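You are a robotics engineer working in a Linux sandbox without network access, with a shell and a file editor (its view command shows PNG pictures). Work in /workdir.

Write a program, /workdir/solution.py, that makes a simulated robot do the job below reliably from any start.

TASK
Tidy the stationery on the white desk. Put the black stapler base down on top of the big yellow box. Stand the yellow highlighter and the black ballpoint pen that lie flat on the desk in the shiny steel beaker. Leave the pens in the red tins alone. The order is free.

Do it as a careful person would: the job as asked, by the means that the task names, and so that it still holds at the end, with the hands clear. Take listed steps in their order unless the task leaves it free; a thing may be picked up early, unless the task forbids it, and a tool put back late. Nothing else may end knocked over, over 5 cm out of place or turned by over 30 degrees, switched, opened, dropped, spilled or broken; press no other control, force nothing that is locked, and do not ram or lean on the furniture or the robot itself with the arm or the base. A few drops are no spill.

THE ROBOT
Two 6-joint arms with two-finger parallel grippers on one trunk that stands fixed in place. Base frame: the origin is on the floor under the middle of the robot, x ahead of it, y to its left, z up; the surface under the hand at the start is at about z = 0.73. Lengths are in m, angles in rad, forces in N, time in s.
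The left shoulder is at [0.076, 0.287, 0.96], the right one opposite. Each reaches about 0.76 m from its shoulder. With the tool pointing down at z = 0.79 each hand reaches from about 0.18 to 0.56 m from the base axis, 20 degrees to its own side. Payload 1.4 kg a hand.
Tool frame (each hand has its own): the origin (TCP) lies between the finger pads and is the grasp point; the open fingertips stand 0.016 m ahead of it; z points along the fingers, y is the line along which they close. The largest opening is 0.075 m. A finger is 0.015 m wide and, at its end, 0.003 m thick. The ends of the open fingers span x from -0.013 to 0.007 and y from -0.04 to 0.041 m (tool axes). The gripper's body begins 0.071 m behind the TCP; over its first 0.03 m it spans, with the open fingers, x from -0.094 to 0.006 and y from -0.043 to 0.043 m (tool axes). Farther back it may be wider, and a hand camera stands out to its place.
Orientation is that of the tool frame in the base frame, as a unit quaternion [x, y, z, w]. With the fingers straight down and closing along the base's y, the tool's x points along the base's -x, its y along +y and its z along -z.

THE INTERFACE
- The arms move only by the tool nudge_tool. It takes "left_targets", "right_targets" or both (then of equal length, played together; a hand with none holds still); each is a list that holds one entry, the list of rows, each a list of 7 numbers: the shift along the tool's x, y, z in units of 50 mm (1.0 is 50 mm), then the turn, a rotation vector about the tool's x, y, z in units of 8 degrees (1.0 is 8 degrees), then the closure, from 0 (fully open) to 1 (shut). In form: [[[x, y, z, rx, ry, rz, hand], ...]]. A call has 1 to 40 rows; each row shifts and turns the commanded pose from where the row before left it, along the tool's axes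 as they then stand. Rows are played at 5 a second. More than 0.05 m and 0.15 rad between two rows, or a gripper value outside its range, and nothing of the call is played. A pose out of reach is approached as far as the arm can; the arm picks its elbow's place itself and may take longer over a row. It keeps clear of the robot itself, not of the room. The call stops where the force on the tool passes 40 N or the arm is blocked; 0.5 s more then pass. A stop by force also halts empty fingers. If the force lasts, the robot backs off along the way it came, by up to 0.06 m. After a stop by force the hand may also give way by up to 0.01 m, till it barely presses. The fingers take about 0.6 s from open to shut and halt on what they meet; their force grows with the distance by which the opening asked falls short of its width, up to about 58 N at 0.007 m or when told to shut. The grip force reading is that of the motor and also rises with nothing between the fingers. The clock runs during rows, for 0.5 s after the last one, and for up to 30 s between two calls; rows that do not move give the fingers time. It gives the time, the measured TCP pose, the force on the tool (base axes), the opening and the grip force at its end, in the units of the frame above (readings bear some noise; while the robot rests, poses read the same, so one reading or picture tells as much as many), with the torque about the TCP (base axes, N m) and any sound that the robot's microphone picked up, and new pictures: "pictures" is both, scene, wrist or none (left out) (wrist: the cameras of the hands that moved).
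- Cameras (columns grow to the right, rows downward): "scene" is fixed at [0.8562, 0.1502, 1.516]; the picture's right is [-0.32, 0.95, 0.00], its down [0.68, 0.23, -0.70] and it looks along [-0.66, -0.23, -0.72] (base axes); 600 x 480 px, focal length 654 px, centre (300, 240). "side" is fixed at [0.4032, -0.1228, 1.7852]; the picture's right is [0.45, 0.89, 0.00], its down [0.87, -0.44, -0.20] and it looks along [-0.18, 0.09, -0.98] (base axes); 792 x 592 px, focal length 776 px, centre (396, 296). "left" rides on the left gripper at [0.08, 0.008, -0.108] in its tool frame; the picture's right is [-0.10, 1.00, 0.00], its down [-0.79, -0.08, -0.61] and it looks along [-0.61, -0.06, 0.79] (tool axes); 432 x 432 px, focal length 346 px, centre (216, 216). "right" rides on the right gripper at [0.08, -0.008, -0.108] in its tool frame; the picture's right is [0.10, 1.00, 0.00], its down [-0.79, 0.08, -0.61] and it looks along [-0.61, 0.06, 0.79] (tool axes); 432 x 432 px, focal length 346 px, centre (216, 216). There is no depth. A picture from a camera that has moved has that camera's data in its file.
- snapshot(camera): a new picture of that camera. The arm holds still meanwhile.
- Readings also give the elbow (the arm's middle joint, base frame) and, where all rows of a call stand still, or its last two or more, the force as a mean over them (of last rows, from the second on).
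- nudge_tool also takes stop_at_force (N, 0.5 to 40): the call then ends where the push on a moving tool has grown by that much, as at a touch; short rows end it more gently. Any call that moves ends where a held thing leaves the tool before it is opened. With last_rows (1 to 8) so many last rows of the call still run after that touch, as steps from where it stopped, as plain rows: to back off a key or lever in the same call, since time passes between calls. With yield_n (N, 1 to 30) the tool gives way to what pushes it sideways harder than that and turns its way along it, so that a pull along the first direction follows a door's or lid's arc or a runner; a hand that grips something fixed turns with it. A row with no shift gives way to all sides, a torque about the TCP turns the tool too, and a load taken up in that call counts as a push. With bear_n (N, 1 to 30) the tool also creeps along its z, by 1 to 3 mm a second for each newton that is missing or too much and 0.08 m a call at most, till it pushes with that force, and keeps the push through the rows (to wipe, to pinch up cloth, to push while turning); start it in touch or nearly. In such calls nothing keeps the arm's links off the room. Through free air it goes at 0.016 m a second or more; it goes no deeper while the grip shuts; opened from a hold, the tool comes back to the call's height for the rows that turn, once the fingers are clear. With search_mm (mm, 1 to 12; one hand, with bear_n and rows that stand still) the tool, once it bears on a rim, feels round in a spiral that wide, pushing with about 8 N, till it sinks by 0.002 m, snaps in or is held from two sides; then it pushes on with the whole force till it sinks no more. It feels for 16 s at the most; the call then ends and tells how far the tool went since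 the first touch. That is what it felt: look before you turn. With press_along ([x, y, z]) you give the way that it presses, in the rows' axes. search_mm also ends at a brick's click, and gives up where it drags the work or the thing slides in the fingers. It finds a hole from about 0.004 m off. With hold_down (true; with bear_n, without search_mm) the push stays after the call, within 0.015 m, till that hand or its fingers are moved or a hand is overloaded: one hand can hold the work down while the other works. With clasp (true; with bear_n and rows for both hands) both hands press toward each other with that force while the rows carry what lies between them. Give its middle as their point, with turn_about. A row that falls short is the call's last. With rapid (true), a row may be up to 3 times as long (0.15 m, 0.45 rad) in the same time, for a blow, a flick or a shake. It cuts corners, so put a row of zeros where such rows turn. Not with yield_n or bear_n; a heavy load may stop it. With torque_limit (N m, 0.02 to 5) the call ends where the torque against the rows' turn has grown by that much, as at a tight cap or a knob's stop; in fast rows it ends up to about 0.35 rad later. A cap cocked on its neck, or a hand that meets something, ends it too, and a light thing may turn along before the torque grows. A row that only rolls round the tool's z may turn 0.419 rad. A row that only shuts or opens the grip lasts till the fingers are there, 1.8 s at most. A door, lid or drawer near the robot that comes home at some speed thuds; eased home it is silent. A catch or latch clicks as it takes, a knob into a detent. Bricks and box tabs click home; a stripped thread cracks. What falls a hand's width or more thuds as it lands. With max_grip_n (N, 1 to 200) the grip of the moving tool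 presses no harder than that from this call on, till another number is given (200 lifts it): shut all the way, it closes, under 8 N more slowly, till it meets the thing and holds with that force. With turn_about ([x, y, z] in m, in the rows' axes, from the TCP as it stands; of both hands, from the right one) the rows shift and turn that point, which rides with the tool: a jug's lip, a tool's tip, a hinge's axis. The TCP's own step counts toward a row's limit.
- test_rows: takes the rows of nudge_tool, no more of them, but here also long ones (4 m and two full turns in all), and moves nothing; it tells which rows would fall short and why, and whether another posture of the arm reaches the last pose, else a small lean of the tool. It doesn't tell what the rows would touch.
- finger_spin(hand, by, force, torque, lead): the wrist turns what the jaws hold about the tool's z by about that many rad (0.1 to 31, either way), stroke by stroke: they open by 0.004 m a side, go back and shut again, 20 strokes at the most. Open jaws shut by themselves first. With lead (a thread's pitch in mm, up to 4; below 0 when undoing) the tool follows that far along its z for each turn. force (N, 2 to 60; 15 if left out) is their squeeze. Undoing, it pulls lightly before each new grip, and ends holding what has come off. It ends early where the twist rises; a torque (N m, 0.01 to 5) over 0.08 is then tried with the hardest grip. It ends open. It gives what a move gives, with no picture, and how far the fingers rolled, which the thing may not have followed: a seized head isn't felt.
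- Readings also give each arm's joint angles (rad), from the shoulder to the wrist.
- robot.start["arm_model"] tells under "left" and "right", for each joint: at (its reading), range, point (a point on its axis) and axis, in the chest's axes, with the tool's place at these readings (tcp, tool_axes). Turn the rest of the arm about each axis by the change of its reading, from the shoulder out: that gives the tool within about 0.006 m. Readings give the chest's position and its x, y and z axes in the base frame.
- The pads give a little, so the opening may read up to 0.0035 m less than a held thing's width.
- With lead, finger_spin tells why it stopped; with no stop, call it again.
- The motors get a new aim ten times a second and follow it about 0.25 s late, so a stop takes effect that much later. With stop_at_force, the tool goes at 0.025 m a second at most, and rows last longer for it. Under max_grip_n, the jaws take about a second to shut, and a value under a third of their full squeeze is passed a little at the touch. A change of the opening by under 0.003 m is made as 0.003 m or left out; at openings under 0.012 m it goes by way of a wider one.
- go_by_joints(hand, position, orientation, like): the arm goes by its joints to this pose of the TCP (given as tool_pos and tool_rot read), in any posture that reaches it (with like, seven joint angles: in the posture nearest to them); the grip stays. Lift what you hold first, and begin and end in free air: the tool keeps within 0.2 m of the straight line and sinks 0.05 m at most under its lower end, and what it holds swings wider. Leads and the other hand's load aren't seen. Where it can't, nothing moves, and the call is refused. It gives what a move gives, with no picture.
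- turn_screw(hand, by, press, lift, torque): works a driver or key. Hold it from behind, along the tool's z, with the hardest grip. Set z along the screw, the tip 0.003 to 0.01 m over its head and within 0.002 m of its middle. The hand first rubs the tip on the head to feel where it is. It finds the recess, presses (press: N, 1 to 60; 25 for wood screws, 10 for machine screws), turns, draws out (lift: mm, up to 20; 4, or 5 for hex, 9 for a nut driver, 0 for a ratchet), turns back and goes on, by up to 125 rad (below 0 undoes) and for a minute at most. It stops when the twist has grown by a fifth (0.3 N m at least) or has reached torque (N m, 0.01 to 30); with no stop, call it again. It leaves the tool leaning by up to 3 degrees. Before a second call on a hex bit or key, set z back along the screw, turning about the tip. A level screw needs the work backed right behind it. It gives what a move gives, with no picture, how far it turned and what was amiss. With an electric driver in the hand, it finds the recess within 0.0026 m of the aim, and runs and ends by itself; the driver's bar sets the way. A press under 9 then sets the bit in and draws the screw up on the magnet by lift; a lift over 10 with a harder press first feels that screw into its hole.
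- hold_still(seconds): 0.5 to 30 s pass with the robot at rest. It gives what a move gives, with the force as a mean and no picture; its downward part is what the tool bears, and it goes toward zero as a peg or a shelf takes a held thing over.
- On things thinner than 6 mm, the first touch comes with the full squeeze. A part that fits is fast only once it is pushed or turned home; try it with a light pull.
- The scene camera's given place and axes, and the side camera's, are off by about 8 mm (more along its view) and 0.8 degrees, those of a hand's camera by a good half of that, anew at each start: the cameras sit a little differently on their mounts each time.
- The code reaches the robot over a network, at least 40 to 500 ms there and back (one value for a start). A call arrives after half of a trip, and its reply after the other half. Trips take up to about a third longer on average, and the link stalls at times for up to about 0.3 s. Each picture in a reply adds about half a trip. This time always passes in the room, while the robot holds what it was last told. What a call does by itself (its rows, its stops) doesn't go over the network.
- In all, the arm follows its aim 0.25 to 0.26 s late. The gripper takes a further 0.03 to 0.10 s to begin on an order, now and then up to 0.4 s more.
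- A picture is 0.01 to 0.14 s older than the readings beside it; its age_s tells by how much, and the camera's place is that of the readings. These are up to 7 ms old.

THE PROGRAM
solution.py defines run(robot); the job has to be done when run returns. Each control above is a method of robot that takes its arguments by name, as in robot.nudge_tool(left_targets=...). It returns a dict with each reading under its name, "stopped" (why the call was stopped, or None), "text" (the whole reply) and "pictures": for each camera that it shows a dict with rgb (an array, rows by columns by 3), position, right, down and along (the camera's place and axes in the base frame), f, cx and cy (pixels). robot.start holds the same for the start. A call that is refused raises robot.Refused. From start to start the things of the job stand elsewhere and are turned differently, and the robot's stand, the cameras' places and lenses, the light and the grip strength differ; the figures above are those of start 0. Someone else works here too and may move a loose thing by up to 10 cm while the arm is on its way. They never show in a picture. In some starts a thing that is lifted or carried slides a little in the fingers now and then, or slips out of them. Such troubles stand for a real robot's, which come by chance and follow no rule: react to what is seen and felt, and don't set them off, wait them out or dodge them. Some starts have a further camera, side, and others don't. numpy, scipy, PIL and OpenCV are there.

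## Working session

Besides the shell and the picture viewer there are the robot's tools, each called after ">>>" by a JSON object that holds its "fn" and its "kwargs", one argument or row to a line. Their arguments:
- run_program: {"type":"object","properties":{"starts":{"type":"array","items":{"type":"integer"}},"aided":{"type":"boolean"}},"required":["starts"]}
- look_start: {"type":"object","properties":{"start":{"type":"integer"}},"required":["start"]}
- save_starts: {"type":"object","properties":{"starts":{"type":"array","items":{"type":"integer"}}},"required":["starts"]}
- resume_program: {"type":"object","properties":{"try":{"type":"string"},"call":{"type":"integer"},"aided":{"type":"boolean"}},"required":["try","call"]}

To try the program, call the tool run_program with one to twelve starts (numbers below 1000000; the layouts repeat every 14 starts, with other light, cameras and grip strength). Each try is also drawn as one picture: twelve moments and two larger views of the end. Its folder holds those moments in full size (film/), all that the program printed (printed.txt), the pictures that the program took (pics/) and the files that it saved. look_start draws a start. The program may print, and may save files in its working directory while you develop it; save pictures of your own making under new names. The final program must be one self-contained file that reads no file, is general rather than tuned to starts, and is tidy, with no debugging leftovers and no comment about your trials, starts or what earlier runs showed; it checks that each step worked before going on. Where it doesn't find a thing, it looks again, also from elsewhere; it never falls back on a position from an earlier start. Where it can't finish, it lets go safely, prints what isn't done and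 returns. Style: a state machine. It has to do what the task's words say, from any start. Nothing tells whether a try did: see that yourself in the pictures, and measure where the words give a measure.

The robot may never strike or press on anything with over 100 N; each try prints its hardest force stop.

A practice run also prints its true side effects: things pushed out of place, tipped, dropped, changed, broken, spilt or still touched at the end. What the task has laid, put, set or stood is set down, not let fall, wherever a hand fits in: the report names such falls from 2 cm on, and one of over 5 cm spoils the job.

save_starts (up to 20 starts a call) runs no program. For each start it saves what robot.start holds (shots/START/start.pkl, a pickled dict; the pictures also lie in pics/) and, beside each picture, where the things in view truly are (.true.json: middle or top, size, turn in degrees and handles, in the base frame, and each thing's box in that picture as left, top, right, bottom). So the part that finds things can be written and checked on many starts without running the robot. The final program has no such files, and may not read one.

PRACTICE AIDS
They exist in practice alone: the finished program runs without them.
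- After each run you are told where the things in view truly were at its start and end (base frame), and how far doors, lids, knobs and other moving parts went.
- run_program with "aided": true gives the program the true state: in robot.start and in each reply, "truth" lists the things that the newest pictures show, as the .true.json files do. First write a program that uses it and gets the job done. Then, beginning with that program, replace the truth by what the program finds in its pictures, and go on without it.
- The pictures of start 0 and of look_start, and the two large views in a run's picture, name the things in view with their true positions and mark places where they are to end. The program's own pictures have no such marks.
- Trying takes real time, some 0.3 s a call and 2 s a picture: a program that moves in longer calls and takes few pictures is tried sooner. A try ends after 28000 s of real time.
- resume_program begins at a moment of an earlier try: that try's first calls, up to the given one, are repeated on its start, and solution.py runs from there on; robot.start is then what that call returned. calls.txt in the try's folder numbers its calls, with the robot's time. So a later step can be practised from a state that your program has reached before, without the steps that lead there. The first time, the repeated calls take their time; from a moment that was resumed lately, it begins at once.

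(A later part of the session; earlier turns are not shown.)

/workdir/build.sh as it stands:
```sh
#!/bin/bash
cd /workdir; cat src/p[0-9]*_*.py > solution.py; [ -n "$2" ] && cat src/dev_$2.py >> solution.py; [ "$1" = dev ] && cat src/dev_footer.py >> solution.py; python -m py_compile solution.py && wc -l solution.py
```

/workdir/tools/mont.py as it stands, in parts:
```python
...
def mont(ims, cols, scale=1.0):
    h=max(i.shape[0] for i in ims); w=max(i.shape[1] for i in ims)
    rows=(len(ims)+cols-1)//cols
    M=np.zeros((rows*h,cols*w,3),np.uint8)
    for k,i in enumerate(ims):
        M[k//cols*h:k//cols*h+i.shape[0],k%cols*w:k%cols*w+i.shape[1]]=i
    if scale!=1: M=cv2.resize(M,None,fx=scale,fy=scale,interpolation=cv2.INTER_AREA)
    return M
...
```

>>> {"fn": "run_program", "kwargs": {
  "starts": [100,101,102,103,104,105,106],
  "aided": false
}}

```text
start 100: the program ran to its end; ended at 265 s after 182 calls; force stops 0; side effects: yellow pack was pushed out of place; picture: runs/019_start100/film.png
truly, at the start (base frame, m): stapler middle [0.522, 0.042, 0.746], turned -86.0 degrees; photo paper box middle [0.46, 0.27, 0.755], turned -32.0 degrees; highlighter middle [0.382, -0.228, 0.739], turned -58.0 degrees; steel beaker middle [0.508, -0.117, 0.785], turned 61.0 degrees; ballpoint pen middle [0.582, 0.141, 0.735], turned -95.0 degrees; computer mouse middle [0.64, -0.29, 0.749], turned -10.0 degrees; document folder middle [0.5, -0.548, 0.747], turned -88.0 degrees; document folder middle [0.5, -0.548, 0.74], turned -89.0 degrees; document folder middle [0.5, -0.548, 0.733], turned -91.0 degrees; keyboard right key middle [0.642, -0.126, 0.743], slid to -0.0 (shut 0.0, open 0.003); sticky note pad middle [0.6, -0.55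, 0.755], turned -65.0 degrees; keyboard down key middle [0.663, -0.125, 0.743], slid to -0.0 (shut 0.0, open 0.003); keyboard left key middle [0.641, -0.088, 0.743], slid to -0.0 (shut 0.0, open 0.003); keyboard up key middle [0.662, -0.087, 0.743], slid to -0.0 (shut 0.0, open 0.003); enter key middle [0.695, -0.124, 0.743], slid to -0.0 (shut 0.0, open 0.003); stapler arm middle [0.522, 0.041, 0.771], turned to -0.0 degrees (shut 0.0, open 9.0)
truly, at the end (base frame, m): stapler middle [0.411, 0.36, 0.796], turned 147.0 degrees; photo paper box middle [0.417, 0.359, 0.755], turned -32.0 degrees; highlighter middle [0.512, -0.13, 0.792], turned -53.0 degrees; steel beaker middle [0.508, -0.117, 0.785], turned 60.0 degrees; ballpoint pen middle [0.508, -0.118, 0.803], turned 135.0 degrees; stapler arm middle [0.41, 0.361, 0.821], turned to -0.0 degrees (shut 0.0, open 9.0); document folder middle [0.5, -0.548, 0.747], turned -88.0 degrees; document folder middle [0.5, -0.548, 0.74], turned -89.0 degrees; document folder middle [0.5, -0.548, 0.733], turned -91.0 degrees
truly, parts that move: keyboard right key slides from 0 (shut) to 3 (open) mm: -0 at the start, -0 to -0 on the way, -0 at the end; keyboard down key slides from 0 (shut) to 3 (open) mm: -0 at the start, -0 to -0 on the way, -0 at the end; keyboard left key slides from 0 (shut) to 3 (open) mm: -0 at the start, -0 to -0 on the way, -0 at the end; keyboard up key slides from 0 (shut) to 3 (open) mm: -0 at the start, -0 to -0 on the way, -0 at the end; enter key slides from 0 (shut) to 3 (open) mm: -0 at the start, -0 to -0 on the way, -0 at the end; stapler arm turns from 0 (shut) to 9 (open) degrees: -0 at the start, -0 to 0.9 on the way, -0 at the end; keyboard ctrl key slides from 0 (shut) to 3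 (open) mm: -0 at the start, -0 to -0 on the way, -0 at the end; keyboard fn key slides from 0 (shut) to 3 (open) mm: -0 at the start, -0 to -0 on the way, -0 at the end
Trouble: the yellow box is no longer there.

start 101: the program ran to its end; ended at 263 s after 144 calls; force stops 0; side effects: none; picture: runs/019_start101/film.png
truly, at the start (base frame, m): stapler middle [0.381, 0.132, 0.746], turned 106.0 degrees; photo paper box middle [0.38, 0.31, 0.755], turned 158.0 degrees; highlighter middle [0.428, -0.22, 0.739], turned 44.0 degrees; steel beaker middle [0.496, -0.048, 0.785], turned -92.0 degrees; ballpoint pen middle [0.607, 0.25, 0.735], turned 115.0 degrees; computer mouse middle [0.59, -0.29, 0.749], turned -10.0 degrees; stapler arm middle [0.381, 0.133, 0.771], turned to -0.0 degrees (shut 0.0, open 9.0); document folder middle [0.45, -0.548, 0.747], turned -88.0 degrees; document folder middle [0.45, -0.548, 0.74], turned -89.0 degrees; document folder middle [0.45, -0.548, 0.733], turned -91.0 degrees; keyboard right key middle [0.592, -0.126, 0.743], slid to -0.0 (shut 0.0, open 0.003); keyboard down key middle [0.613, -0.125, 0.743], slid to -0.0 (shut 0.0, open 0.003); keyboard left key middle [0.591, -0.088, 0.743], slid to -0.0 (shut 0.0, open 0.003); sticky note pad middle [0.55, -0.55, 0.755], turned -65.0 degrees; keyboard up key middle [0.612, -0.087, 0.743], slid to -0.0 (shut 0.0, open 0.003); enter key middle [0.645, -0.124, 0.743], slid to -0.0 (shut 0.0, open 0.003)
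truly, at the end (base frame, m): stapler middle [0.384, 0.31, 0.796], turned 158.0 degrees; photo paper box middle [0.38, 0.31, 0.755], turned 158.0 degrees; highlighter middle [0.506, -0.054, 0.791], turned -152.0 degrees; steel beaker middle [0.496, -0.048, 0.785], turned -92.0 degrees; ballpoint pen middle [0.488, -0.054, 0.804], turned 14.0 degrees; stapler arm middle [0.382, 0.31, 0.821], turned to -0.0 degrees (shut 0.0, open 9.0); document folder middle [0.45, -0.548, 0.747], turned -88.0 degrees; document folder middle [0.45, -0.548, 0.74], turned -89.0 degrees; document folder middle [0.45, -0.548, 0.733], turned -91.0 degrees; sticky note pad middle [0.55, -0.55, 0.755], turned -65.0 degrees
truly, parts that move: stapler arm turns from 0 (shut) to 9 (open) degrees: -0 at the start, -0 to -0 on the way, -0 at the end; keyboard right key slides from 0 (shut) to 3 (open) mm: -0 at the start, -0 to -0 on the way, -0 at the end; keyboard down key slides from 0 (shut) to 3 (open) mm: -0 at the start, -0 to -0 on the way, -0 at the end; keyboard left key slides from 0 (shut) to 3 (open) mm: -0 at the start, -0 to -0 on the way, -0 at the end; keyboard up key slides from 0 (shut) to 3 (open) mm: -0 at the start, -0 to -0 on the way, -0 at the end; enter key slides from 0 (shut) to 3 (open) mm: -0 at the start, -0 to -0 on the way, -0 at the end; keyboard ctrl key slides from 0 (shut) to 3 (open) mm: -0 at the start, -0 to -0 on the way, -0 at the end; keyboard shift key slides from 0 (shut) to 3 (open) mm: -0 at the start, -0 to -0 on the way, -0 at the end

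start 102: the program ran to its end; ended at 238 s after 144 calls; force stops 0; side effects: none; picture: runs/019_start102/film.png
truly, at the start (base frame, m): stapler middle [0.321, 0.123, 0.746], turned 141.0 degrees; photo paper box middle [0.303, 0.31, 0.755], turned 107.0 degrees; highlighter middle [0.298, -0.256, 0.739], turned 166.0 degrees; steel beaker middle [0.414, -0.131, 0.785], turned -177.0 degrees; ballpoint pen middle [0.558, 0.281, 0.735], turned -19.0 degrees; computer mouse middle [0.54, -0.24, 0.749], turned -10.0 degrees; document folder middle [0.4, -0.498, 0.747], turned -88.0 degrees; document folder middle [0.4, -0.498, 0.74], turned -89.0 degrees; document folder middle [0.4, -0.498, 0.733], turned -91.0 degrees; sticky note pad middle [0.5, -0.5, 0.755], turned -65.0 degrees; stapler arm middle [0.32, 0.124, 0.771], turned to -0.0 degrees (shut 0.0, open 9.0); lid middle [0.68, -0.335, 0.833], turned -90.0 degrees; keyboard right key middle [0.542, -0.076, 0.743], slid to -0.0 (shut 0.0, open 0.003); glue bottle middle [0.68, -0.335, 0.784], turned -90.0 degrees; keyboard down key middle [0.563, -0.075, 0.743], slid to -0.0 (shut 0.0, open 0.003); keyboard left key middle [0.541, -0.038, 0.743], slid to -0.0 (shut 0.0, open 0.003)
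truly, at the end (base frame, m): stapler middle [0.303, 0.31, 0.796], turned 107.0 degrees; photo paper box middle [0.303, 0.311, 0.755], turned 107.0 degrees; highlighter middle [0.422, -0.14, 0.792], turned 150.0 degrees; steel beaker middle [0.413, -0.131, 0.785], turned -178.0 degrees; ballpoint pen middle [0.423, -0.12, 0.801], turned -180.0 degrees; stapler arm middle [0.303, 0.311, 0.821], turned to -0.0 degrees (shut 0.0, open 9.0); document folder middle [0.4, -0.498, 0.747], turned -88.0 degrees; document folder middle [0.4, -0.498, 0.74], turned -89.0 degrees; document folder middle [0.4, -0.498, 0.733], turned -91.0 degrees; sticky note pad middle [0.5, -0.5, 0.755], turned -65.0 degrees; thick envelope middle [0.35, 0.815, 0.744], turned -93.0 degrees; notebook middle [0.34, 0.838, 0.736], turned -90.0 degrees
truly, parts that move: stapler arm turns from 0 (shut) to 9 (open) degrees: -0 at the start, -0 to 0.1 on the way, -0 at the end; keyboard right key slides from 0 (shut) to 3 (open) mm: -0 at the start, -0 to -0 on the way, -0 at the end; keyboard down key slides from 0 (shut) to 3 (open) mm: -0 at the start, -0 to -0 on the way, -0 at the end; keyboard left key slides from 0 (shut) to 3 (open) mm: -0 at the start, -0 to -0 on the way, -0 at the end; enter key slides from 0 (shut) to 3 (open) mm: -0 at the start, -0 to -0 on the way, -0 at the end; keyboard ctrl key slides from 0 (shut) to 3 (open) mm: -0 at the start, -0 to -0 on the way, -0 at the end; keyboard shift key slides from 0 (shut) to 3 (open) mm: -0 at the start, -0 to -0 on the way, -0 at the end; keyboard fn key slides from 0 (shut) to 3 (open) mm: -0 at the start, -0 to -0 on the way, -0 at the end

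start 103: the program ran to its end; ended at 231 s after 147 calls; force stops 0; side effects: none; picture: runs/019_start103/film.png
truly, at the start (base frame, m): stapler middle [0.313, 0.046, 0.746], turned 34.0 degrees; photo paper box middle [0.311, 0.275, 0.755], turned 173.0 degrees; highlighter middle [0.408, -0.151, 0.739], turned 60.0 degrees; steel beaker middle [0.452, -0.035, 0.785], turned 108.0 degrees; ballpoint pen middle [0.475, 0.228, 0.735], turned -107.0 degrees; computer mouse middle [0.54, -0.24, 0.749], turned -10.0 degrees; document folder middle [0.4, -0.498, 0.747], turned -88.0 degrees; document folder middle [0.4, -0.498, 0.74], turned -89.0 degrees; document folder middle [0.4, -0.498, 0.733], turned -91.0 degrees; sticky note pad middle [0.5, -0.5, 0.755], turned -65.0 degrees; stapler arm middle [0.314, 0.047, 0.771], turned to -0.0 degrees (shut 0.0, open 9.0); keyboard right key middle [0.542, -0.076, 0.743], slid to -0.0 (shut 0.0, open 0.003); glue bottle middle [0.68, -0.335, 0.784], turned -90.0 degrees; keyboard down key middle [0.563, -0.075, 0.743], slid to -0.0 (shut 0.0, open 0.003); keyboard left key middle [0.541, -0.038, 0.743], slid to -0.0 (shut 0.0, open 0.003); enter key middle [0.595, -0.074, 0.743], slid to -0.0 (shut 0.0, open 0.003)
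truly, at the end (base frame, m): stapler middle [0.315, 0.274, 0.796], turned -7.0 degrees; photo paper box middle [0.311, 0.275, 0.755], turned 173.0 degrees; highlighter middle [0.453, -0.022, 0.792], turned -87.0 degrees; steel beaker middle [0.453, -0.035, 0.785], turned 108.0 degrees; ballpoint pen middle [0.47, -0.032, 0.801], turned 57.0 degrees; stapler arm middle [0.316, 0.274, 0.821], turned to -0.0 degrees (shut 0.0, open 9.0); document folder middle [0.4, -0.498, 0.747], turned -88.0 degrees; document folder middle [0.4, -0.498, 0.74], turned -89.0 degrees; document folder middle [0.4, -0.498, 0.733], turned -91.0 degrees; sticky note pad middle [0.5, -0.5, 0.755], turned -65.0 degrees
truly, parts that move: stapler arm turns from 0 (shut) to 9 (open) degrees: -0 at the start, -0 to 0.3 on the way, -0 at the end; keyboard right key slides from 0 (shut) to 3 (open) mm: -0 at the start, -0 to -0 on the way, -0 at the end; keyboard down key slides from 0 (shut) to 3 (open) mm: -0 at the start, -0 to -0 on the way, -0 at the end; keyboard left key slides from 0 (shut) to 3 (open) mm: -0 at the start, -0 to -0 on the way, -0 at the end; enter key slides from 0 (shut) to 3 (open) mm: -0 at the start, -0 to -0 on the way, -0 at the end; keyboard ctrl key slides from 0 (shut) to 3 (open) mm: -0 at the start, -0 to -0 on the way, -0 at the end; keyboard shift key slides from 0 (shut) to 3 (open) mm: -0 at the start, -0 to -0 on the way, -0 at the end; keyboard fn key slides from 0 (shut) to 3 (open) mm: -0 at the start, -0 to -0 on the way, -0 at the end

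start 104: the program ran to its end; ended at 334 s after 200 calls; force stops 0; side effects: none; picture: runs/019_start104/film.png
truly, at the start (base frame, m): stapler middle [0.291, -0.051, 0.746], turned 77.0 degrees; photo paper box middle [0.321, 0.302, 0.755], turned 75.0 degrees; highlighter middle [0.318, -0.304, 0.739], turned -172.0 degrees; steel beaker middle [0.448, -0.052, 0.785], turned 31.0 degrees; ballpoint pen middle [0.571, 0.235, 0.735], turned 137.0 degrees; stapler arm middle [0.291, -0.05, 0.771], turned to -0.0 degrees (shut 0.0, open 9.0); keyboard ctrl key middle [0.534, 0.128, 0.743], slid to -0.0 (shut 0.0, open 0.003); keyboard fn key middle [0.535, 0.099, 0.743], slid to -0.0 (shut 0.0, open 0.003); keyboard alt key middle [0.536, 0.07, 0.743], slid to -0.0 (shut 0.0, open 0.003); keyboard shift key middle [0.555, 0.119, 0.743], slid to -0.0 (shut 0.0, open 0.003); keyboard y key middle [0.556, 0.085, 0.743], slid to -0.0 (shut 0.0, open 0.003); keyboard x key middle [0.557, 0.066, 0.743], slid to -0.0 (shut 0.0, open 0.003); keyboard caps key middle [0.576, 0.125, 0.743], slid to -0.0 (shut 0.0, open 0.003); keyboard left key middle [0.541, -0.088, 0.743], slid to -0.0 (shut 0.0, open 0.003); keyboard right key middle [0.542, -0.126, 0.743], slid to -0.0 (shut 0.0, open 0.003); keyboard c key middle [0.557, 0.047, 0.743], slid to -0.0 (shut 0.0, open 0.003)
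truly, at the end (base frame, m): stapler middle [0.324, 0.302, 0.796], turned 74.0 degrees; photo paper box middle [0.321, 0.302, 0.755], turned 75.0 degrees; highlighter middle [0.451, -0.037, 0.792], turned -94.0 degrees; steel beaker middle [0.448, -0.052, 0.785], turned 31.0 degrees; ballpoint pen middle [0.465, -0.049, 0.802], turned -131.0 degrees; stapler arm middle [0.324, 0.304, 0.821], turned to -0.0 degrees (shut 0.0, open 9.0); document folder middle [0.4, -0.548, 0.747], turned -88.0 degrees; document folder middle [0.4, -0.548, 0.74], turned -90.0 degrees; document folder middle [0.4, -0.548, 0.733], turned -91.0 degrees; sticky note pad middle [0.5, -0.55, 0.755], turned -65.0 degrees; thick envelope middle [0.35, 0.765, 0.744], turned -93.0 degrees; notebook middle [0.34, 0.788, 0.736], turned -90.0 degrees; headset middle [0.599, 0.548, 0.759], turned -82.0 degrees
truly, parts that move: stapler arm turns from 0 (shut) to 9 (open) degrees: -0 at the start, -0 to -0 on the way, -0 at the end; keyboard ctrl key slides from 0 (shut) to 3 (open) mm: -0 at the start, -0 to -0 on the way, -0 at the end; keyboard fn key slides from 0 (shut) to 3 (open) mm: -0 at the start, -0 to -0 on the way, -0 at the end; keyboard alt key slides from 0 (shut) to 3 (open) mm: -0 at the start, -0 to -0 on the way, -0 at the end; keyboard shift key slides from 0 (shut) to 3 (open) mm: -0 at the start, -0 to -0 on the way, -0 at the end; keyboard y key slides from 0 (shut) to 3 (open) mm: -0 at the start, -0 to -0 on the way, -0 at the end; keyboard x key slides from 0 (shut) to 3 (open) mm: -0 at the start, -0 to -0 on the way, -0 at the end; keyboard caps key slides from 0 (shut) to 3 (open) mm: -0 at the start, -0 to -0 on the way, -0 at the end
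Trouble: the ballpoint pen is no longer there.

start 105: the program ran to its end; ended at 231 s after 143 calls; force stops 0; side effects: none; picture: runs/019_start105/film.png
truly, at the start (base frame, m): stapler middle [0.308, -0.041, 0.746], turned -180.0 degrees; photo paper box middle [0.309, 0.314, 0.755], turned 12.0 degrees; highlighter middle [0.42, -0.24, 0.739], turned -150.0 degrees; steel beaker middle [0.444, -0.04, 0.785], turned -11.0 degrees; ballpoint pen middle [0.457, 0.241, 0.735], turned -75.0 degrees; computer mouse middle [0.54, -0.24, 0.749], turned -10.0 degrees; document folder middle [0.4, -0.498, 0.747], turned -88.0 degrees; document folder middle [0.4, -0.498, 0.74], turned -89.0 degrees; document folder middle [0.4, -0.498, 0.733], turned -91.0 degrees; sticky note pad middle [0.5, -0.5, 0.755], turned -65.0 degrees; lid middle [0.68, -0.335, 0.833], turned -90.0 degrees; stapler arm middle [0.307, -0.041, 0.771], turned to -0.0 degrees (shut 0.0, open 9.0); keyboard right key middle [0.542, -0.076, 0.743], slid to -0.0 (shut 0.0, open 0.003); glue bottle middle [0.68, -0.335, 0.784], turned -90.0 degrees; keyboard down key middle [0.563, -0.075, 0.743], slid to -0.0 (shut 0.0, open 0.003); pencil middle [0.699, -0.378, 0.819], turned 94.0 degrees
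truly, at the end (base frame, m): stapler middle [0.314, 0.315, 0.796], turned -168.0 degrees; photo paper box middle [0.309, 0.314, 0.755], turned 12.0 degrees; highlighter middle [0.455, -0.046, 0.792], turned -26.0 degrees; steel beaker middle [0.444, -0.04, 0.785], turned -11.0 degrees; ballpoint pen middle [0.441, -0.032, 0.804], turned -104.0 degrees; stapler arm middle [0.312, 0.315, 0.821], turned to -0.0 degrees (shut 0.0, open 9.0); document folder middle [0.4, -0.498, 0.747], turned -88.0 degrees; document folder middle [0.4, -0.498, 0.74], turned -89.0 degrees; document folder middle [0.4, -0.498, 0.733], turned -91.0 degrees; sticky note pad middle [0.5, -0.5, 0.755], turned -65.0 degrees
truly, parts that move: stapler arm turns from 0 (shut) to 9 (open) degrees: -0 at the start, -0 to -0 on the way, -0 at the end; keyboard right key slides from 0 (shut) to 3 (open) mm: -0 at the start, -0 to -0 on the way, -0 at the end; keyboard down key slides from 0 (shut) to 3 (open) mm: -0 at the start, -0 to -0 on the way, -0 at the end; keyboard ctrl key slides from 0 (shut) to 3 (open) mm: -0 at the start, -0 to -0 on the way, -0 at the end; keyboard shift key slides from 0 (shut) to 3 (open) mm: -0 at the start, -0 to -0 on the way, -0 at the end; keyboard fn key slides from 0 (shut) to 3 (open) mm: -0 at the start, -0 to -0 on the way, -0 at the end; keyboard caps key slides from 0 (shut) to 3 (open) mm: -0 at the start, -0 to -0 on the way, -0 at the end; keyboard y key slides from 0 (shut) to 3 (open) mm: -0 at the start, -0 to -0 on the way, -0 at the end

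start 106: the program ran to its end; ended at 222 s after 143 calls; force stops 0; side effects: none; picture: runs/019_start106/film.png
truly, at the start (base frame, m): stapler middle [0.305, 0.027, 0.746], turned -85.0 degrees; photo paper box middle [0.392, 0.31, 0.755], turned -104.0 degrees; highlighter middle [0.393, -0.232, 0.739], turned 171.0 degrees; steel beaker middle [0.486, 0.002, 0.785], turned -6.0 degrees; ballpoint pen middle [0.571, 0.345, 0.735], turned -74.0 degrees; computer mouse middle [0.59, -0.24, 0.749], turned -10.0 degrees; document folder middle [0.45, -0.498, 0.747], turned -88.0 degrees; document folder middle [0.45, -0.498, 0.74], turned -89.0 degrees; document folder middle [0.45, -0.498, 0.733], turned -91.0 degrees; sticky note pad middle [0.55, -0.5, 0.755], turned -65.0 degrees; stapler arm middle [0.305, 0.026, 0.771], turned to -0.0 degrees (shut 0.0, open 9.0); keyboard right key middle [0.592, -0.076, 0.743], slid to -0.0 (shut 0.0, open 0.003); lid middle [0.73, -0.335, 0.833], turned -90.0 degrees; keyboard down key middle [0.613, -0.075, 0.743], slid to -0.0 (shut 0.0, open 0.003); glue bottle middle [0.73, -0.335, 0.784], turned -90.0 degrees; keyboard left key middle [0.591, -0.038, 0.743], slid to -0.0 (shut 0.0, open 0.003)
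truly, at the end (base frame, m): stapler middle [0.393, 0.309, 0.796], turned -104.0 degrees; photo paper box middle [0.392, 0.31, 0.755], turned -104.0 degrees; highlighter middle [0.481, 0.013, 0.791], turned 101.0 degrees; steel beaker middle [0.486, 0.002, 0.785], turned -6.0 degrees; ballpoint pen middle [0.499, -0.013, 0.803], turned -79.0 degrees; stapler arm middle [0.393, 0.307, 0.821], turned to -0.0 degrees (shut 0.0, open 9.0); document folder middle [0.45, -0.498, 0.747], turned -88.0 degrees; document folder middle [0.45, -0.498, 0.74], turned -89.0 degrees; document folder middle [0.45, -0.498, 0.733], turned -91.0 degrees; sticky note pad middle [0.55, -0.5, 0.755], turned -65.0 degrees
truly, parts that move: stapler arm turns from 0 (shut) to 9 (open) degrees: -0 at the start, -0 to 0.1 on the way, -0 at the end; keyboard right key slides from 0 (shut) to 3 (open) mm: -0 at the start, -0 to -0 on the way, -0 at the end; keyboard down key slides from 0 (shut) to 3 (open) mm: -0 at the start, -0 to -0 on the way, -0 at the end; keyboard left key slides from 0 (shut) to 3 (open) mm: -0 at the start, -0 to -0 on the way, -0 at the end; keyboard ctrl key slides from 0 (shut) to 3 (open) mm: -0 at the start, -0 to -0 on the way, -0 at the end; keyboard fn key slides from 0 (shut) to 3 (open) mm: -0 at the start, -0 to -0 on the way, -0 at the end; keyboard shift key slides from 0 (shut) to 3 (open) mm: -0 at the start, -0 to -0 on the way, -0 at the end; keyboard caps key slides from 0 (shut) to 3 (open) mm: -0 at the start, -0 to -0 on the way, -0 at the end
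```

View /workdir/runs/019_start100/film.png

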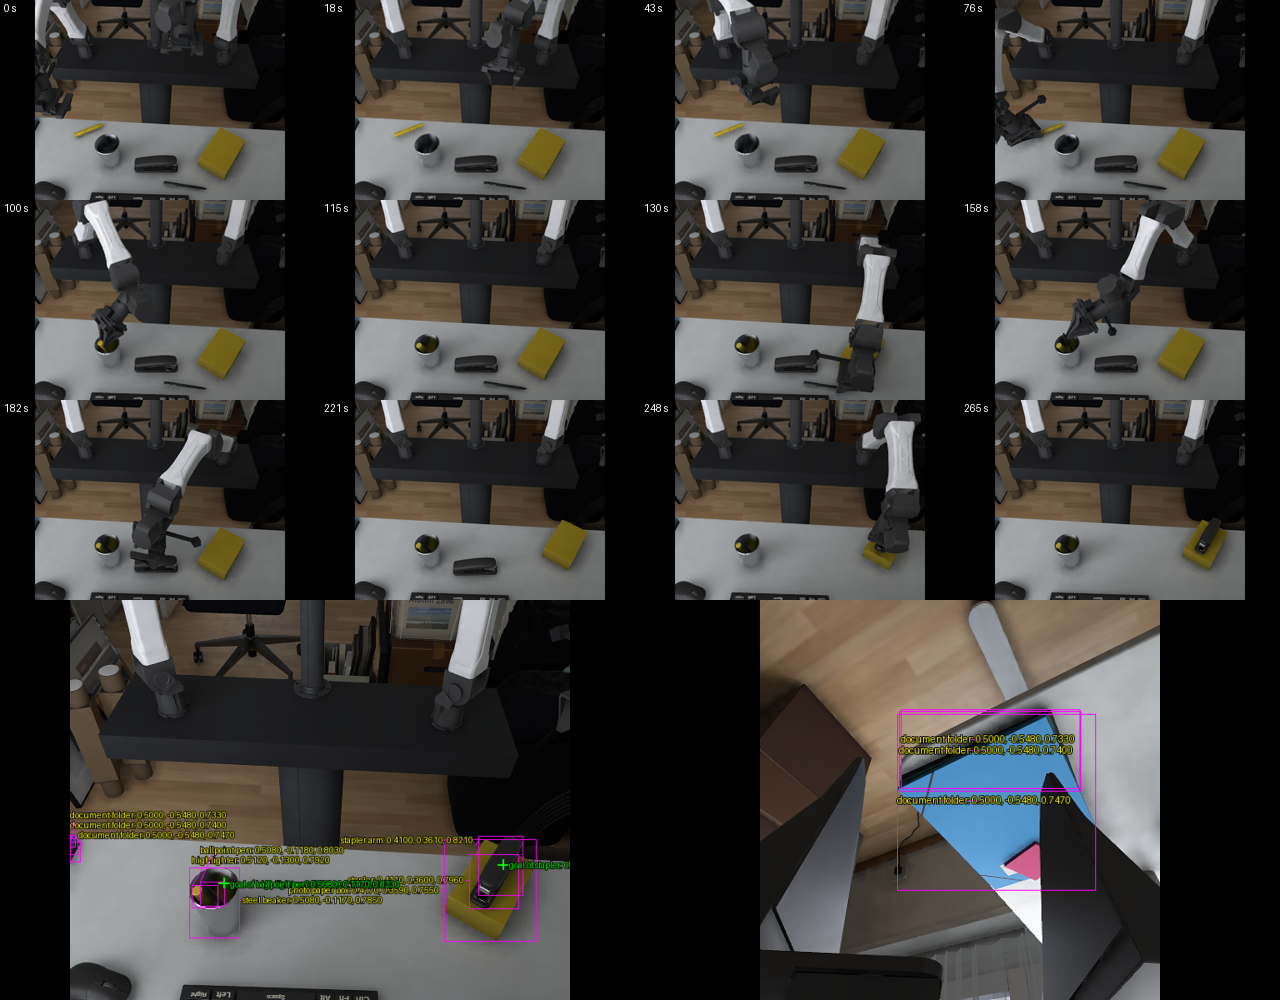

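```bash
cd /workdir && ls runs/019_start100 runs/019_start100/film runs/019_start100/pics | head -150; cat runs/019_start100/printed.txt; grep -l "yellow pack" -r shots --include=*.json | head -5
```

```text
runs/019_start100:
calls.txt
film
film.png
pics
printed.txt
solution.py

runs/019_start100/film:
00_0s.png
01_18s.png
02_43s.png
03_76s.png
04_100s.png
05_115s.png
06_130s.png
07_158s.png
08_182s.png
09_221s.png
10_248s.png
11_265s.png

runs/019_start100/pics:
000_left.json
000_left.png
000_right.json
000_right.png
000_scene.json
000_scene.png
000_side.json
000_side.png
004_scene.json
004_scene.png
005_side.json
005_side.png
007_left.json
007_left.png
010_left.json
010_left.png
012_left.json
012_left.png
015_left.json
015_left.png
017_left.json
017_left.png
020_left.json
020_left.png
022_left.json
022_left.png
026_right.json
026_right.png
028_right.json
028_right.png
031_right.json
031_right.png
033_right.json
033_right.png
036_right.json
036_right.png
038_right.json
038_right.png
040_right.json
040_right.png
043_scene.json
043_scene.png
044_side.json
044_side.png
047_right.json
047_right.png
048_scene.json
048_scene.png
049_side.json
049_side.png
051_right.json
051_right.png
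052_scene.json
052_scene.png
053_side.json
053_side.png
056_right.json
056_right.png
057_scene.json
057_scene.png
058_side.json
058_side.png
064_right.json
064_right.png
065_scene.json
065_scene.png
066_side.json
066_side.png
074_right.json
074_right.png
076_scene.json
076_scene.png
077_side.json
077_side.png
083_right.json
083_right.png
086_scene.json
086_scene.png
087_side.json
087_side.png
090_left.json
090_left.png
091_scene.json
091_scene.png
092_side.json
092_side.png
094_left.json
094_left.png
095_scene.json
095_scene.png
096_side.json
096_side.png
099_left.json
099_left.png
100_scene.json
100_scene.png
101_side.json
101_side.png
108_left.json
108_left.png
109_scene.json
109_scene.png
110_side.json
110_side.png
118_left.json
118_left.png
119_scene.json
119_scene.png
120_side.json
120_side.png
125_left.json
125_left.png
128_scene.json
128_scene.png
129_side.json
129_side.png
131_left.json
131_left.png
132_scene.json
132_scene.png
133_side.json
133_side.png
135_left.json
135_left.png
136_scene.json
136_scene.png
137_side.json
Trouble: the yellow box is no longer there.
```

```bash
cd /workdir && sed -n 128,185p runs/019_start100/calls.txt | cut -c1-150; ls runs/019_start100/pics/*.png | tail -50 | xargs -n1 basename | tr '\n' ' '; cat tools/mont.py; grep -rhoi '"[a-z ]*\(pack\|yellow\)[a-z ]*"' shots start0 runs/0*/pics --include=*.json | sort | uniq -c | head
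```

```text
128 195.6 s nudge_tool
129 195.7 s snapshot
130 196.0 s snapshot
131 196.2 s snapshot
132 198.9 s nudge_tool
133 199.1 s snapshot
134 199.3 s snapshot
135 199.6 s snapshot
136 201.5 s nudge_tool
137 202.7 s hold_still
138 204.0 s nudge_tool
139 208.4 s nudge_tool
140 208.6 s snapshot
141 208.8 s snapshot
142 209.1 s snapshot
143 211.3 s nudge_tool
144 212.6 s nudge_tool
145 213.8 s hold_still
146 215.6 s nudge_tool
147 220.5 s nudge_tool
148 220.6 s snapshot
149 220.9 s snapshot
150 227.4 s nudge_tool
151 227.6 s snapshot
152 227.8 s snapshot
153 228.1 s snapshot
154 230.0 s nudge_tool
155 230.2 s snapshot
156 230.4 s snapshot
157 230.7 s snapshot
158 233.2 s nudge_tool
159 234.6 s nudge_tool
160 234.8 s snapshot
161 235.0 s snapshot
162 235.2 s snapshot
163 237.3 s nudge_tool
164 238.5 s hold_still
165 240.2 s nudge_tool
166 248.1 s nudge_tool
167 248.2 s snapshot
168 248.5 s snapshot
169 248.9 s snapshot
170 250.7 s nudge_tool
171 252.2 s nudge_tool
172 252.3 s snapshot
173 252.6 s snapshot
174 252.8 s snapshot
175 254.4 s nudge_tool
176 255.6 s hold_still
177 257.6 s nudge_tool
178 260.8 s nudge_tool
179 260.9 s snapshot
180 264.7 s nudge_tool
181 264.8 s snapshot
182 265.1 s snapshot
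099_left.png 100_scene.png 101_side.png 108_left.png 109_scene.png 110_side.png 118_left.png 119_scene.png 120_side.png 125_left.png 128_scene.png 129_side.png 131_left.png 132_scene.png 133_side.png 135_left.png 136_scene.png 137_side.png 140_left.png 141_scene.png 142_side.png 147_left.png 148_scene.png 149_side.png 151_left.png 152_scene.png 153_side.png 158_left.png 159_scene.png 160_side.png 167_scene.png 168_side.png 170_left.png 171_scene.png 172_side.png 174_left.png 175_scene.png 176_side.png 179_left.png 180_scene.png 181_side.png 187_left.png 188_scene.png 189_side.png 192_left.png 193_scene.png 194_side.png 199_left.png 201_scene.png 202_side.png import pickle, sys, numpy as np, cv2
def mont(ims, cols, scale=1.0):
    h=max(i.shape[0] for i in ims); w=max(i.shape[1] for i in ims)
    rows=(len(ims)+cols-1)//cols
    M=np.zeros((rows*h,cols*w,3),np.uint8)
    for k,i in enumerate(ims):
        M[k//cols*h:k//cols*h+i.shape[0],k%cols*w:k%cols*w+i.shape[1]]=i
    if scale!=1: M=cv2.resize(M,None,fx=scale,fy=scale,interpolation=cv2.INTER_AREA)
    return M
if __name__=='__main__':
    cam=sys.argv[1]; out=sys.argv[2]; cols=int(sys.argv[3]); scale=float(sys.argv[4])
    ims=[]
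    for s in sys.argv[5:]:
        st=pickle.load(open(f'shots/{s}/start.pkl','rb'))
        if cam not in st['pictures']: continue
        im=st['pictures'][cam]['rgb'][:,:,::-1].copy()
        cv2.putText(im,s,(5,25),0,0.9,(0,255,0),2)
        ims.append(im)
    cv2.imwrite(out,mont(ims,cols,scale))
```

```bash
cd /workdir && cat > tools/pm.py <<'EOF'
import sys,cv2,glob,os
sys.path.insert(0,'tools')
from mont import mont
run,cols,scale=sys.argv[1],int(sys.argv[2]),float(sys.argv[3])
ims=[]
for n in sys.argv[4:]:
    f=glob.glob(f'runs/{run}/pics/{int(n):03d}_*.png')[0]
    im=cv2.imread(f); im=cv2.resize(im,(600,int(600*im.shape[0]/im.shape[1]))) if im.shape[1]>600 else im
    cv2.putText(im,os.path.basename(f),(5,25),0,0.9,(0,255,0),2); ims.append(im)
cv2.imwrite('view/pm.png',mont(ims,cols,scale))
EOF
python tools/pm.py 019_start100 4 0.65 136 137 141 142 148 149 147 151 152 153 167 168; sed -n 112,128p runs/019_start100/calls.txt
```

```text
112 178.6 s nudge_tool
113 178.7 s snapshot
114 179.1 s snapshot
115 179.4 s snapshot
116 181.4 s nudge_tool
117 181.6 s snapshot
118 181.8 s snapshot
119 182.1 s snapshot
120 184.4 s nudge_tool
121 185.9 s nudge_tool
122 186.0 s snapshot
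123 186.3 s snapshot
124 186.5 s snapshot
125 188.6 s nudge_tool
126 189.8 s hold_still
127 191.5 s nudge_tool
128 195.6 s nudge_tool
```

View /workdir/view/pm.png

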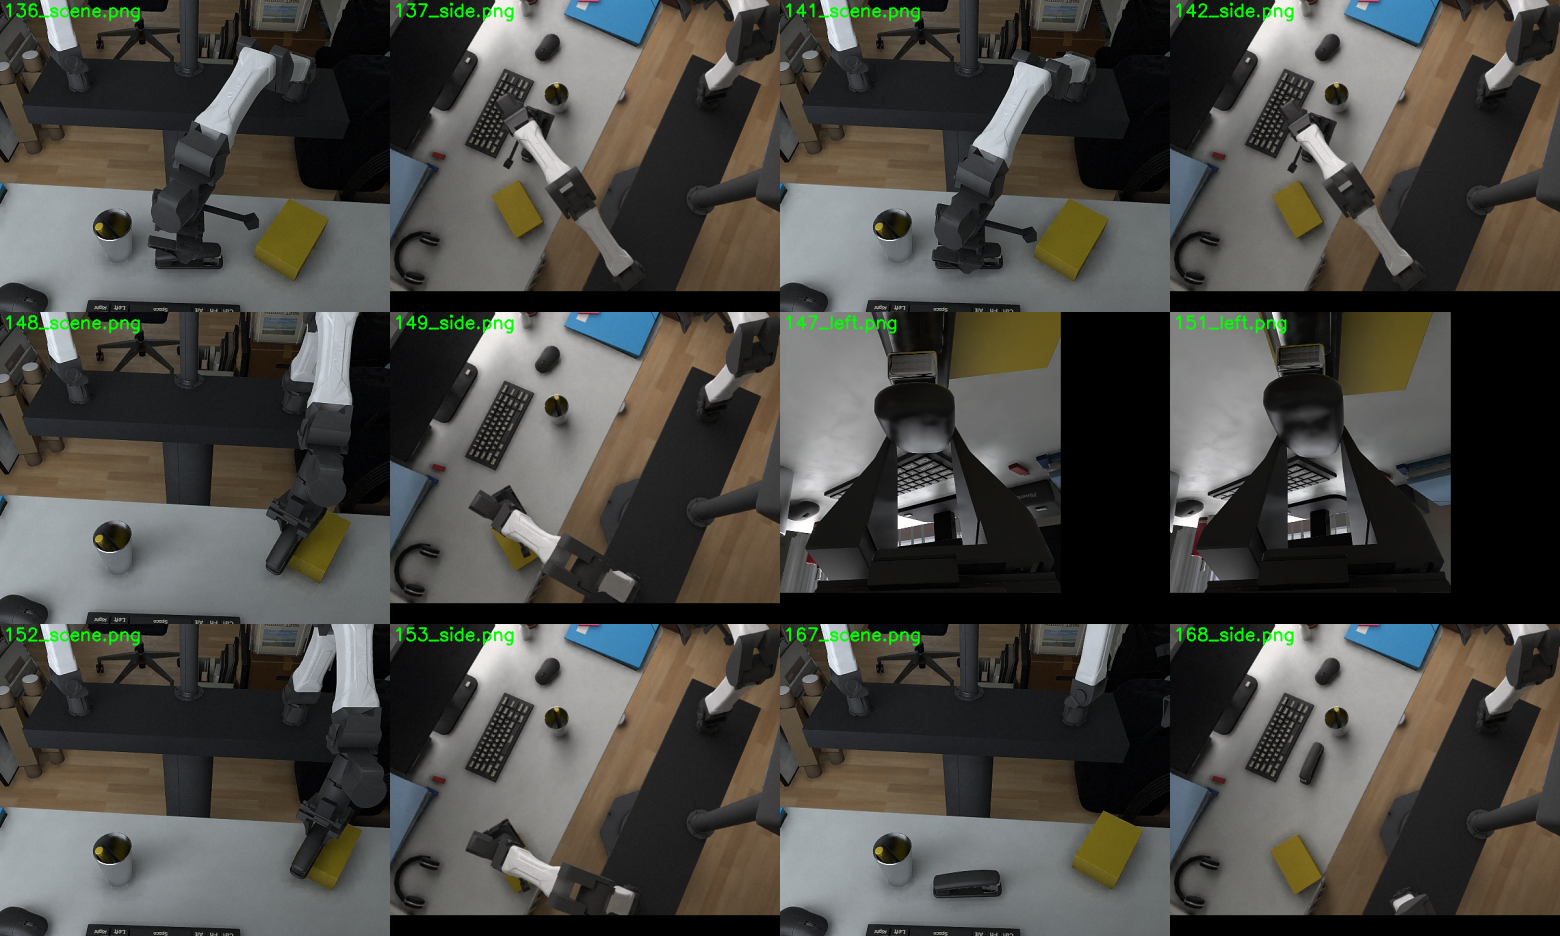

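```bash
cd /workdir && cat > tools/moves.py <<'EOF'
import pickle,glob,sys,numpy as np
for f in sorted(glob.glob('runs/*/rec.pkl')):
    if len(sys.argv)>1 and not any(a in f for a in sys.argv[1:]): continue
    try: st,log=pickle.load(open(f,'rb'))
    except Exception as e: print(f,'ERR');continue
    if 'truth' not in st: continue
    last={}
    out=[]
    for k,(n,kw,r) in enumerate([('s',{},st)]+log):
        for t in (r.get('truth') or []) if isinstance(r,dict) else []:
            nm=t.get('name') or t.get('label')
            if nm in('photo paper box','steel beaker'):
                p=np.array(t['middle'])
                if nm in last and np.linalg.norm(p-last[nm][0])>0.015: out.append(f"{nm} call {last[nm][2]}-{k} {np.linalg.norm(p-last[nm][0]):.3f} turn {t.get('turn',t.get('turned'))} from {last[nm][1]}")
                last[nm]=(p,t.get('turn',t.get('turned')),k)
    if out: print(f.split('/')[1],out)
EOF
python - <<'EOF'
import pickle
st,log=pickle.load(open('/workdir/runs/016_start28/rec.pkl','rb'))
print(type(st['truth']), st['truth'][:2] if isinstance(st['truth'],list) else list(st['truth'].items())[:1])
EOF
python tools/moves.py
```

```text
<class 'list'> [{'name': 'stapler', 'centre': [0.267, 0.055, 0.746], 'size': [0.15, 0.038, 0.032], 'yaw': 68.0, 'tilt': 0, 'foot_top_z': [0.73, 0.762]}, {'name': 'photo paper box', 'centre': [0.361, 0.226, 0.755], 'size': [0.16, 0.1, 0.05], 'yaw': -1.0, 'tilt': 0, 'foot_top_z': [0.73, 0.78]}]Traceback (most recent call last):
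  File "/workdir/tools/moves.py", line 13, in <module>
    p=np.array(t['middle'])
               ~^^^^^^^^^^
KeyError: 'middle'
```

```bash
cd /workdir && sed -i "s/t\['middle'\]/t['centre']/; s/t.get('turn',t.get('turned'))/t.get('yaw')/g" tools/moves.py && python tools/moves.py; ./build.sh dev
```

```text
009_start2 ['steel beaker call 95-96 0.020 turn 55.0 from 60.0']
017_start12 ['steel beaker call 91-92 0.094 turn 163.0 from 178.0']
1659 solution.py
```

>>> {"fn": "run_program", "kwargs": {
  "starts": [100],
  "aided": true
}}

```text
start 100: the program ran to its end; ended at 255 s after 186 calls; force stops 0; side effects: none; picture: runs/020_start100/film.png
truly, at the start (base frame, m): stapler middle [0.522, 0.042, 0.746], turned -86.0 degrees; photo paper box middle [0.46, 0.27, 0.755], turned -32.0 degrees; highlighter middle [0.382, -0.228, 0.739], turned -58.0 degrees; steel beaker middle [0.508, -0.117, 0.785], turned 61.0 degrees; ballpoint pen middle [0.582, 0.141, 0.735], turned -95.0 degrees; computer mouse middle [0.64, -0.29, 0.749], turned -10.0 degrees; document folder middle [0.5, -0.548, 0.747], turned -88.0 degrees; document folder middle [0.5, -0.548, 0.74], turned -89.0 degrees; document folder middle [0.5, -0.548, 0.733], turned -91.0 degrees; keyboard right key middle [0.642, -0.126, 0.743], slid to -0.0 (shut 0.0, open 0.003); sticky note pad middle [0.6, -0.55, 0.755], turned -65.0 degrees; keyboard down key middle [0.663, -0.125, 0.743], slid to -0.0 (shut 0.0, open 0.003); keyboard left key middle [0.641, -0.088, 0.743], slid to -0.0 (shut 0.0, open 0.003); keyboard up key middle [0.662, -0.087, 0.743], slid to -0.0 (shut 0.0, open 0.003); enter key middle [0.695, -0.124, 0.743], slid to -0.0 (shut 0.0, open 0.003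); stapler arm middle [0.522, 0.041, 0.771], turned to -0.0 degrees (shut 0.0, open 9.0)
truly, at the end (base frame, m): stapler middle [0.454, 0.278, 0.796], turned -32.0 degrees; photo paper box middle [0.459, 0.272, 0.755], turned -32.0 degrees; highlighter middle [0.511, -0.129, 0.792], turned -53.0 degrees; steel beaker middle [0.508, -0.117, 0.785], turned 61.0 degrees; ballpoint pen middle [0.502, -0.12, 0.803], turned 110.0 degrees; stapler arm middle [0.455, 0.278, 0.821], turned to -0.0 degrees (shut 0.0, open 9.0); document folder middle [0.5, -0.548, 0.747], turned -88.0 degrees; document folder middle [0.5, -0.548, 0.74], turned -89.0 degrees; document folder middle [0.5, -0.548, 0.733], turned -91.0 degrees
truly, parts that move: keyboard right key slides from 0 (shut) to 3 (open) mm: -0 at the start, -0 to -0 on the way, -0 at the end; keyboard down key slides from 0 (shut) to 3 (open) mm: -0 at the start, -0 to -0 on the way, -0 at the end; keyboard left key slides from 0 (shut) to 3 (open) mm: -0 at the start, -0 to -0 on the way, -0 at the end; keyboard up key slides from 0 (shut) to 3 (open) mm: -0 at the start, -0 to -0 on the way, -0 at the end; enter key slides from 0 (shut) to 3 (open) mm: -0 at the start, -0 to -0 on the way, -0 at the end; stapler arm turns from 0 (shut) to 9 (open) degrees: -0 at the start, -0 to -0 on the way, -0 at the end; keyboard ctrl key slides from 0 (shut) to 3 (open) mm: -0 at the start, -0 to -0 on the way, -0 at the end; keyboard fn key slides from 0 (shut) to 3 (open) mm: -0 at the start, -0 to -0 on the way, -0 at the end
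```

```bash
cd /workdir && grep -v "^  locate\|^  sink" runs/020_start100/dev.txt | tail -50; cat runs/019_start100/pics/147_left.json; cat runs/019_start100/pics/140_left.json; head -c 600 runs/019_start100/calls.txt
```

```text
approach 36
descend 37
aim_anew 50
approach 53
descend 54
take 66
carry 69
  fit_held [0.033 0.    0.018] -> [0.028 0.    0.019] turn 0.01
lower 73
release 82
inspect 88
  find_standing highlighter [ 0.512 -0.127  0.79 ]
choose 90
  choose ballpoint pen left 5.7 open 0.034 None
approach 90
descend 91
take 103
carry 106
  fit_held [ 0.044 -0.     0.008] -> [0.043 0.    0.007] turn 0.00
lower 111
release 120
inspect 126
  find_standing highlighter [ 0.517 -0.133  0.792]
  find_standing ballpoint pen [ 0.506 -0.146  0.803]
choose 128
  choose stapler left 0.8 open 0.075 None
approach 128
descend 129
take 141
carry 144
Trouble: the left hand was stopped: stopped in row 14 (left hand): the held thing left the tool; the commanded pose is now the measured one.
recover 145
inspect 150
  find_standing highlighter [ 0.514 -0.13   0.791]
  find_standing ballpoint pen None
choose 153
  choose stapler left 0.2 open 0.075 None
approach 153
descend 154
take 166
carry 169
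  fit_held [ 0.003 -0.     0.003] -> [ 0.001  0.    -0.002] turn 0.12
lower 173
release 178
inspect 184
  find_standing highlighter [ 0.512 -0.126  0.79 ]
  find_standing ballpoint pen [ 0.506 -0.132  0.803]
choose 186
  choose stapler left 0.2 open 0.075 None
finish 186
{"position": [0.3802, 0.3262, 0.9153], "right": [0.626, 0.7789, 0.0392], "down": [0.3737, -0.3436, 0.8615], "along": [0.6845, -0.5246, -0.5062], "f": 345.8, "cx": 216.0, "cy": 216.0, "age_s": 0.02}{"position": [0.5205, 0.1502, 0.8406], "right": [0.9991, -0.0239, 0.0342], "down": [-0.0418, -0.5493, 0.8346], "along": [-0.0012, -0.8353, -0.5498], "f": 345.8, "cx": 216.0, "cy": 216.0, "age_s": 0.017}1 3.0 s nudge_tool
2 5.5 s nudge_tool
3 5.7 s snapshot
4 6.0 s snapshot
5 9.0 s nudge_tool
6 9.1 s snapshot
7 12.2 s nudge_tool
8 12.4 s snapshot
9 14.1 s nudge_tool
10 14.3 s snapshot
11 17.6 s nudge_tool
12 17.8 s snapshot
13 20.5 s nudge_tool
14 20.8 s snapshot
15 23.4 s nudge_tool
16 23.7 s snapshot
17 25.4 s nudge_tool
18 25.6 s snapshot
19 28.4 s nudge_tool
20 31.2 s nudge_tool
21 31.3 s snapshot
22 34.5 s nudge_tool
23 34.6 s snapshot
24 36.4 s nudge_tool
25 36.5 s snapshot
26 39.9 s nudge_tool
27 40.0 s snapshot
28 42.8 s nudge_tool
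29 42.9 s snapshot
30 45.5 s nudge_tool
31 45.6 s sna
```

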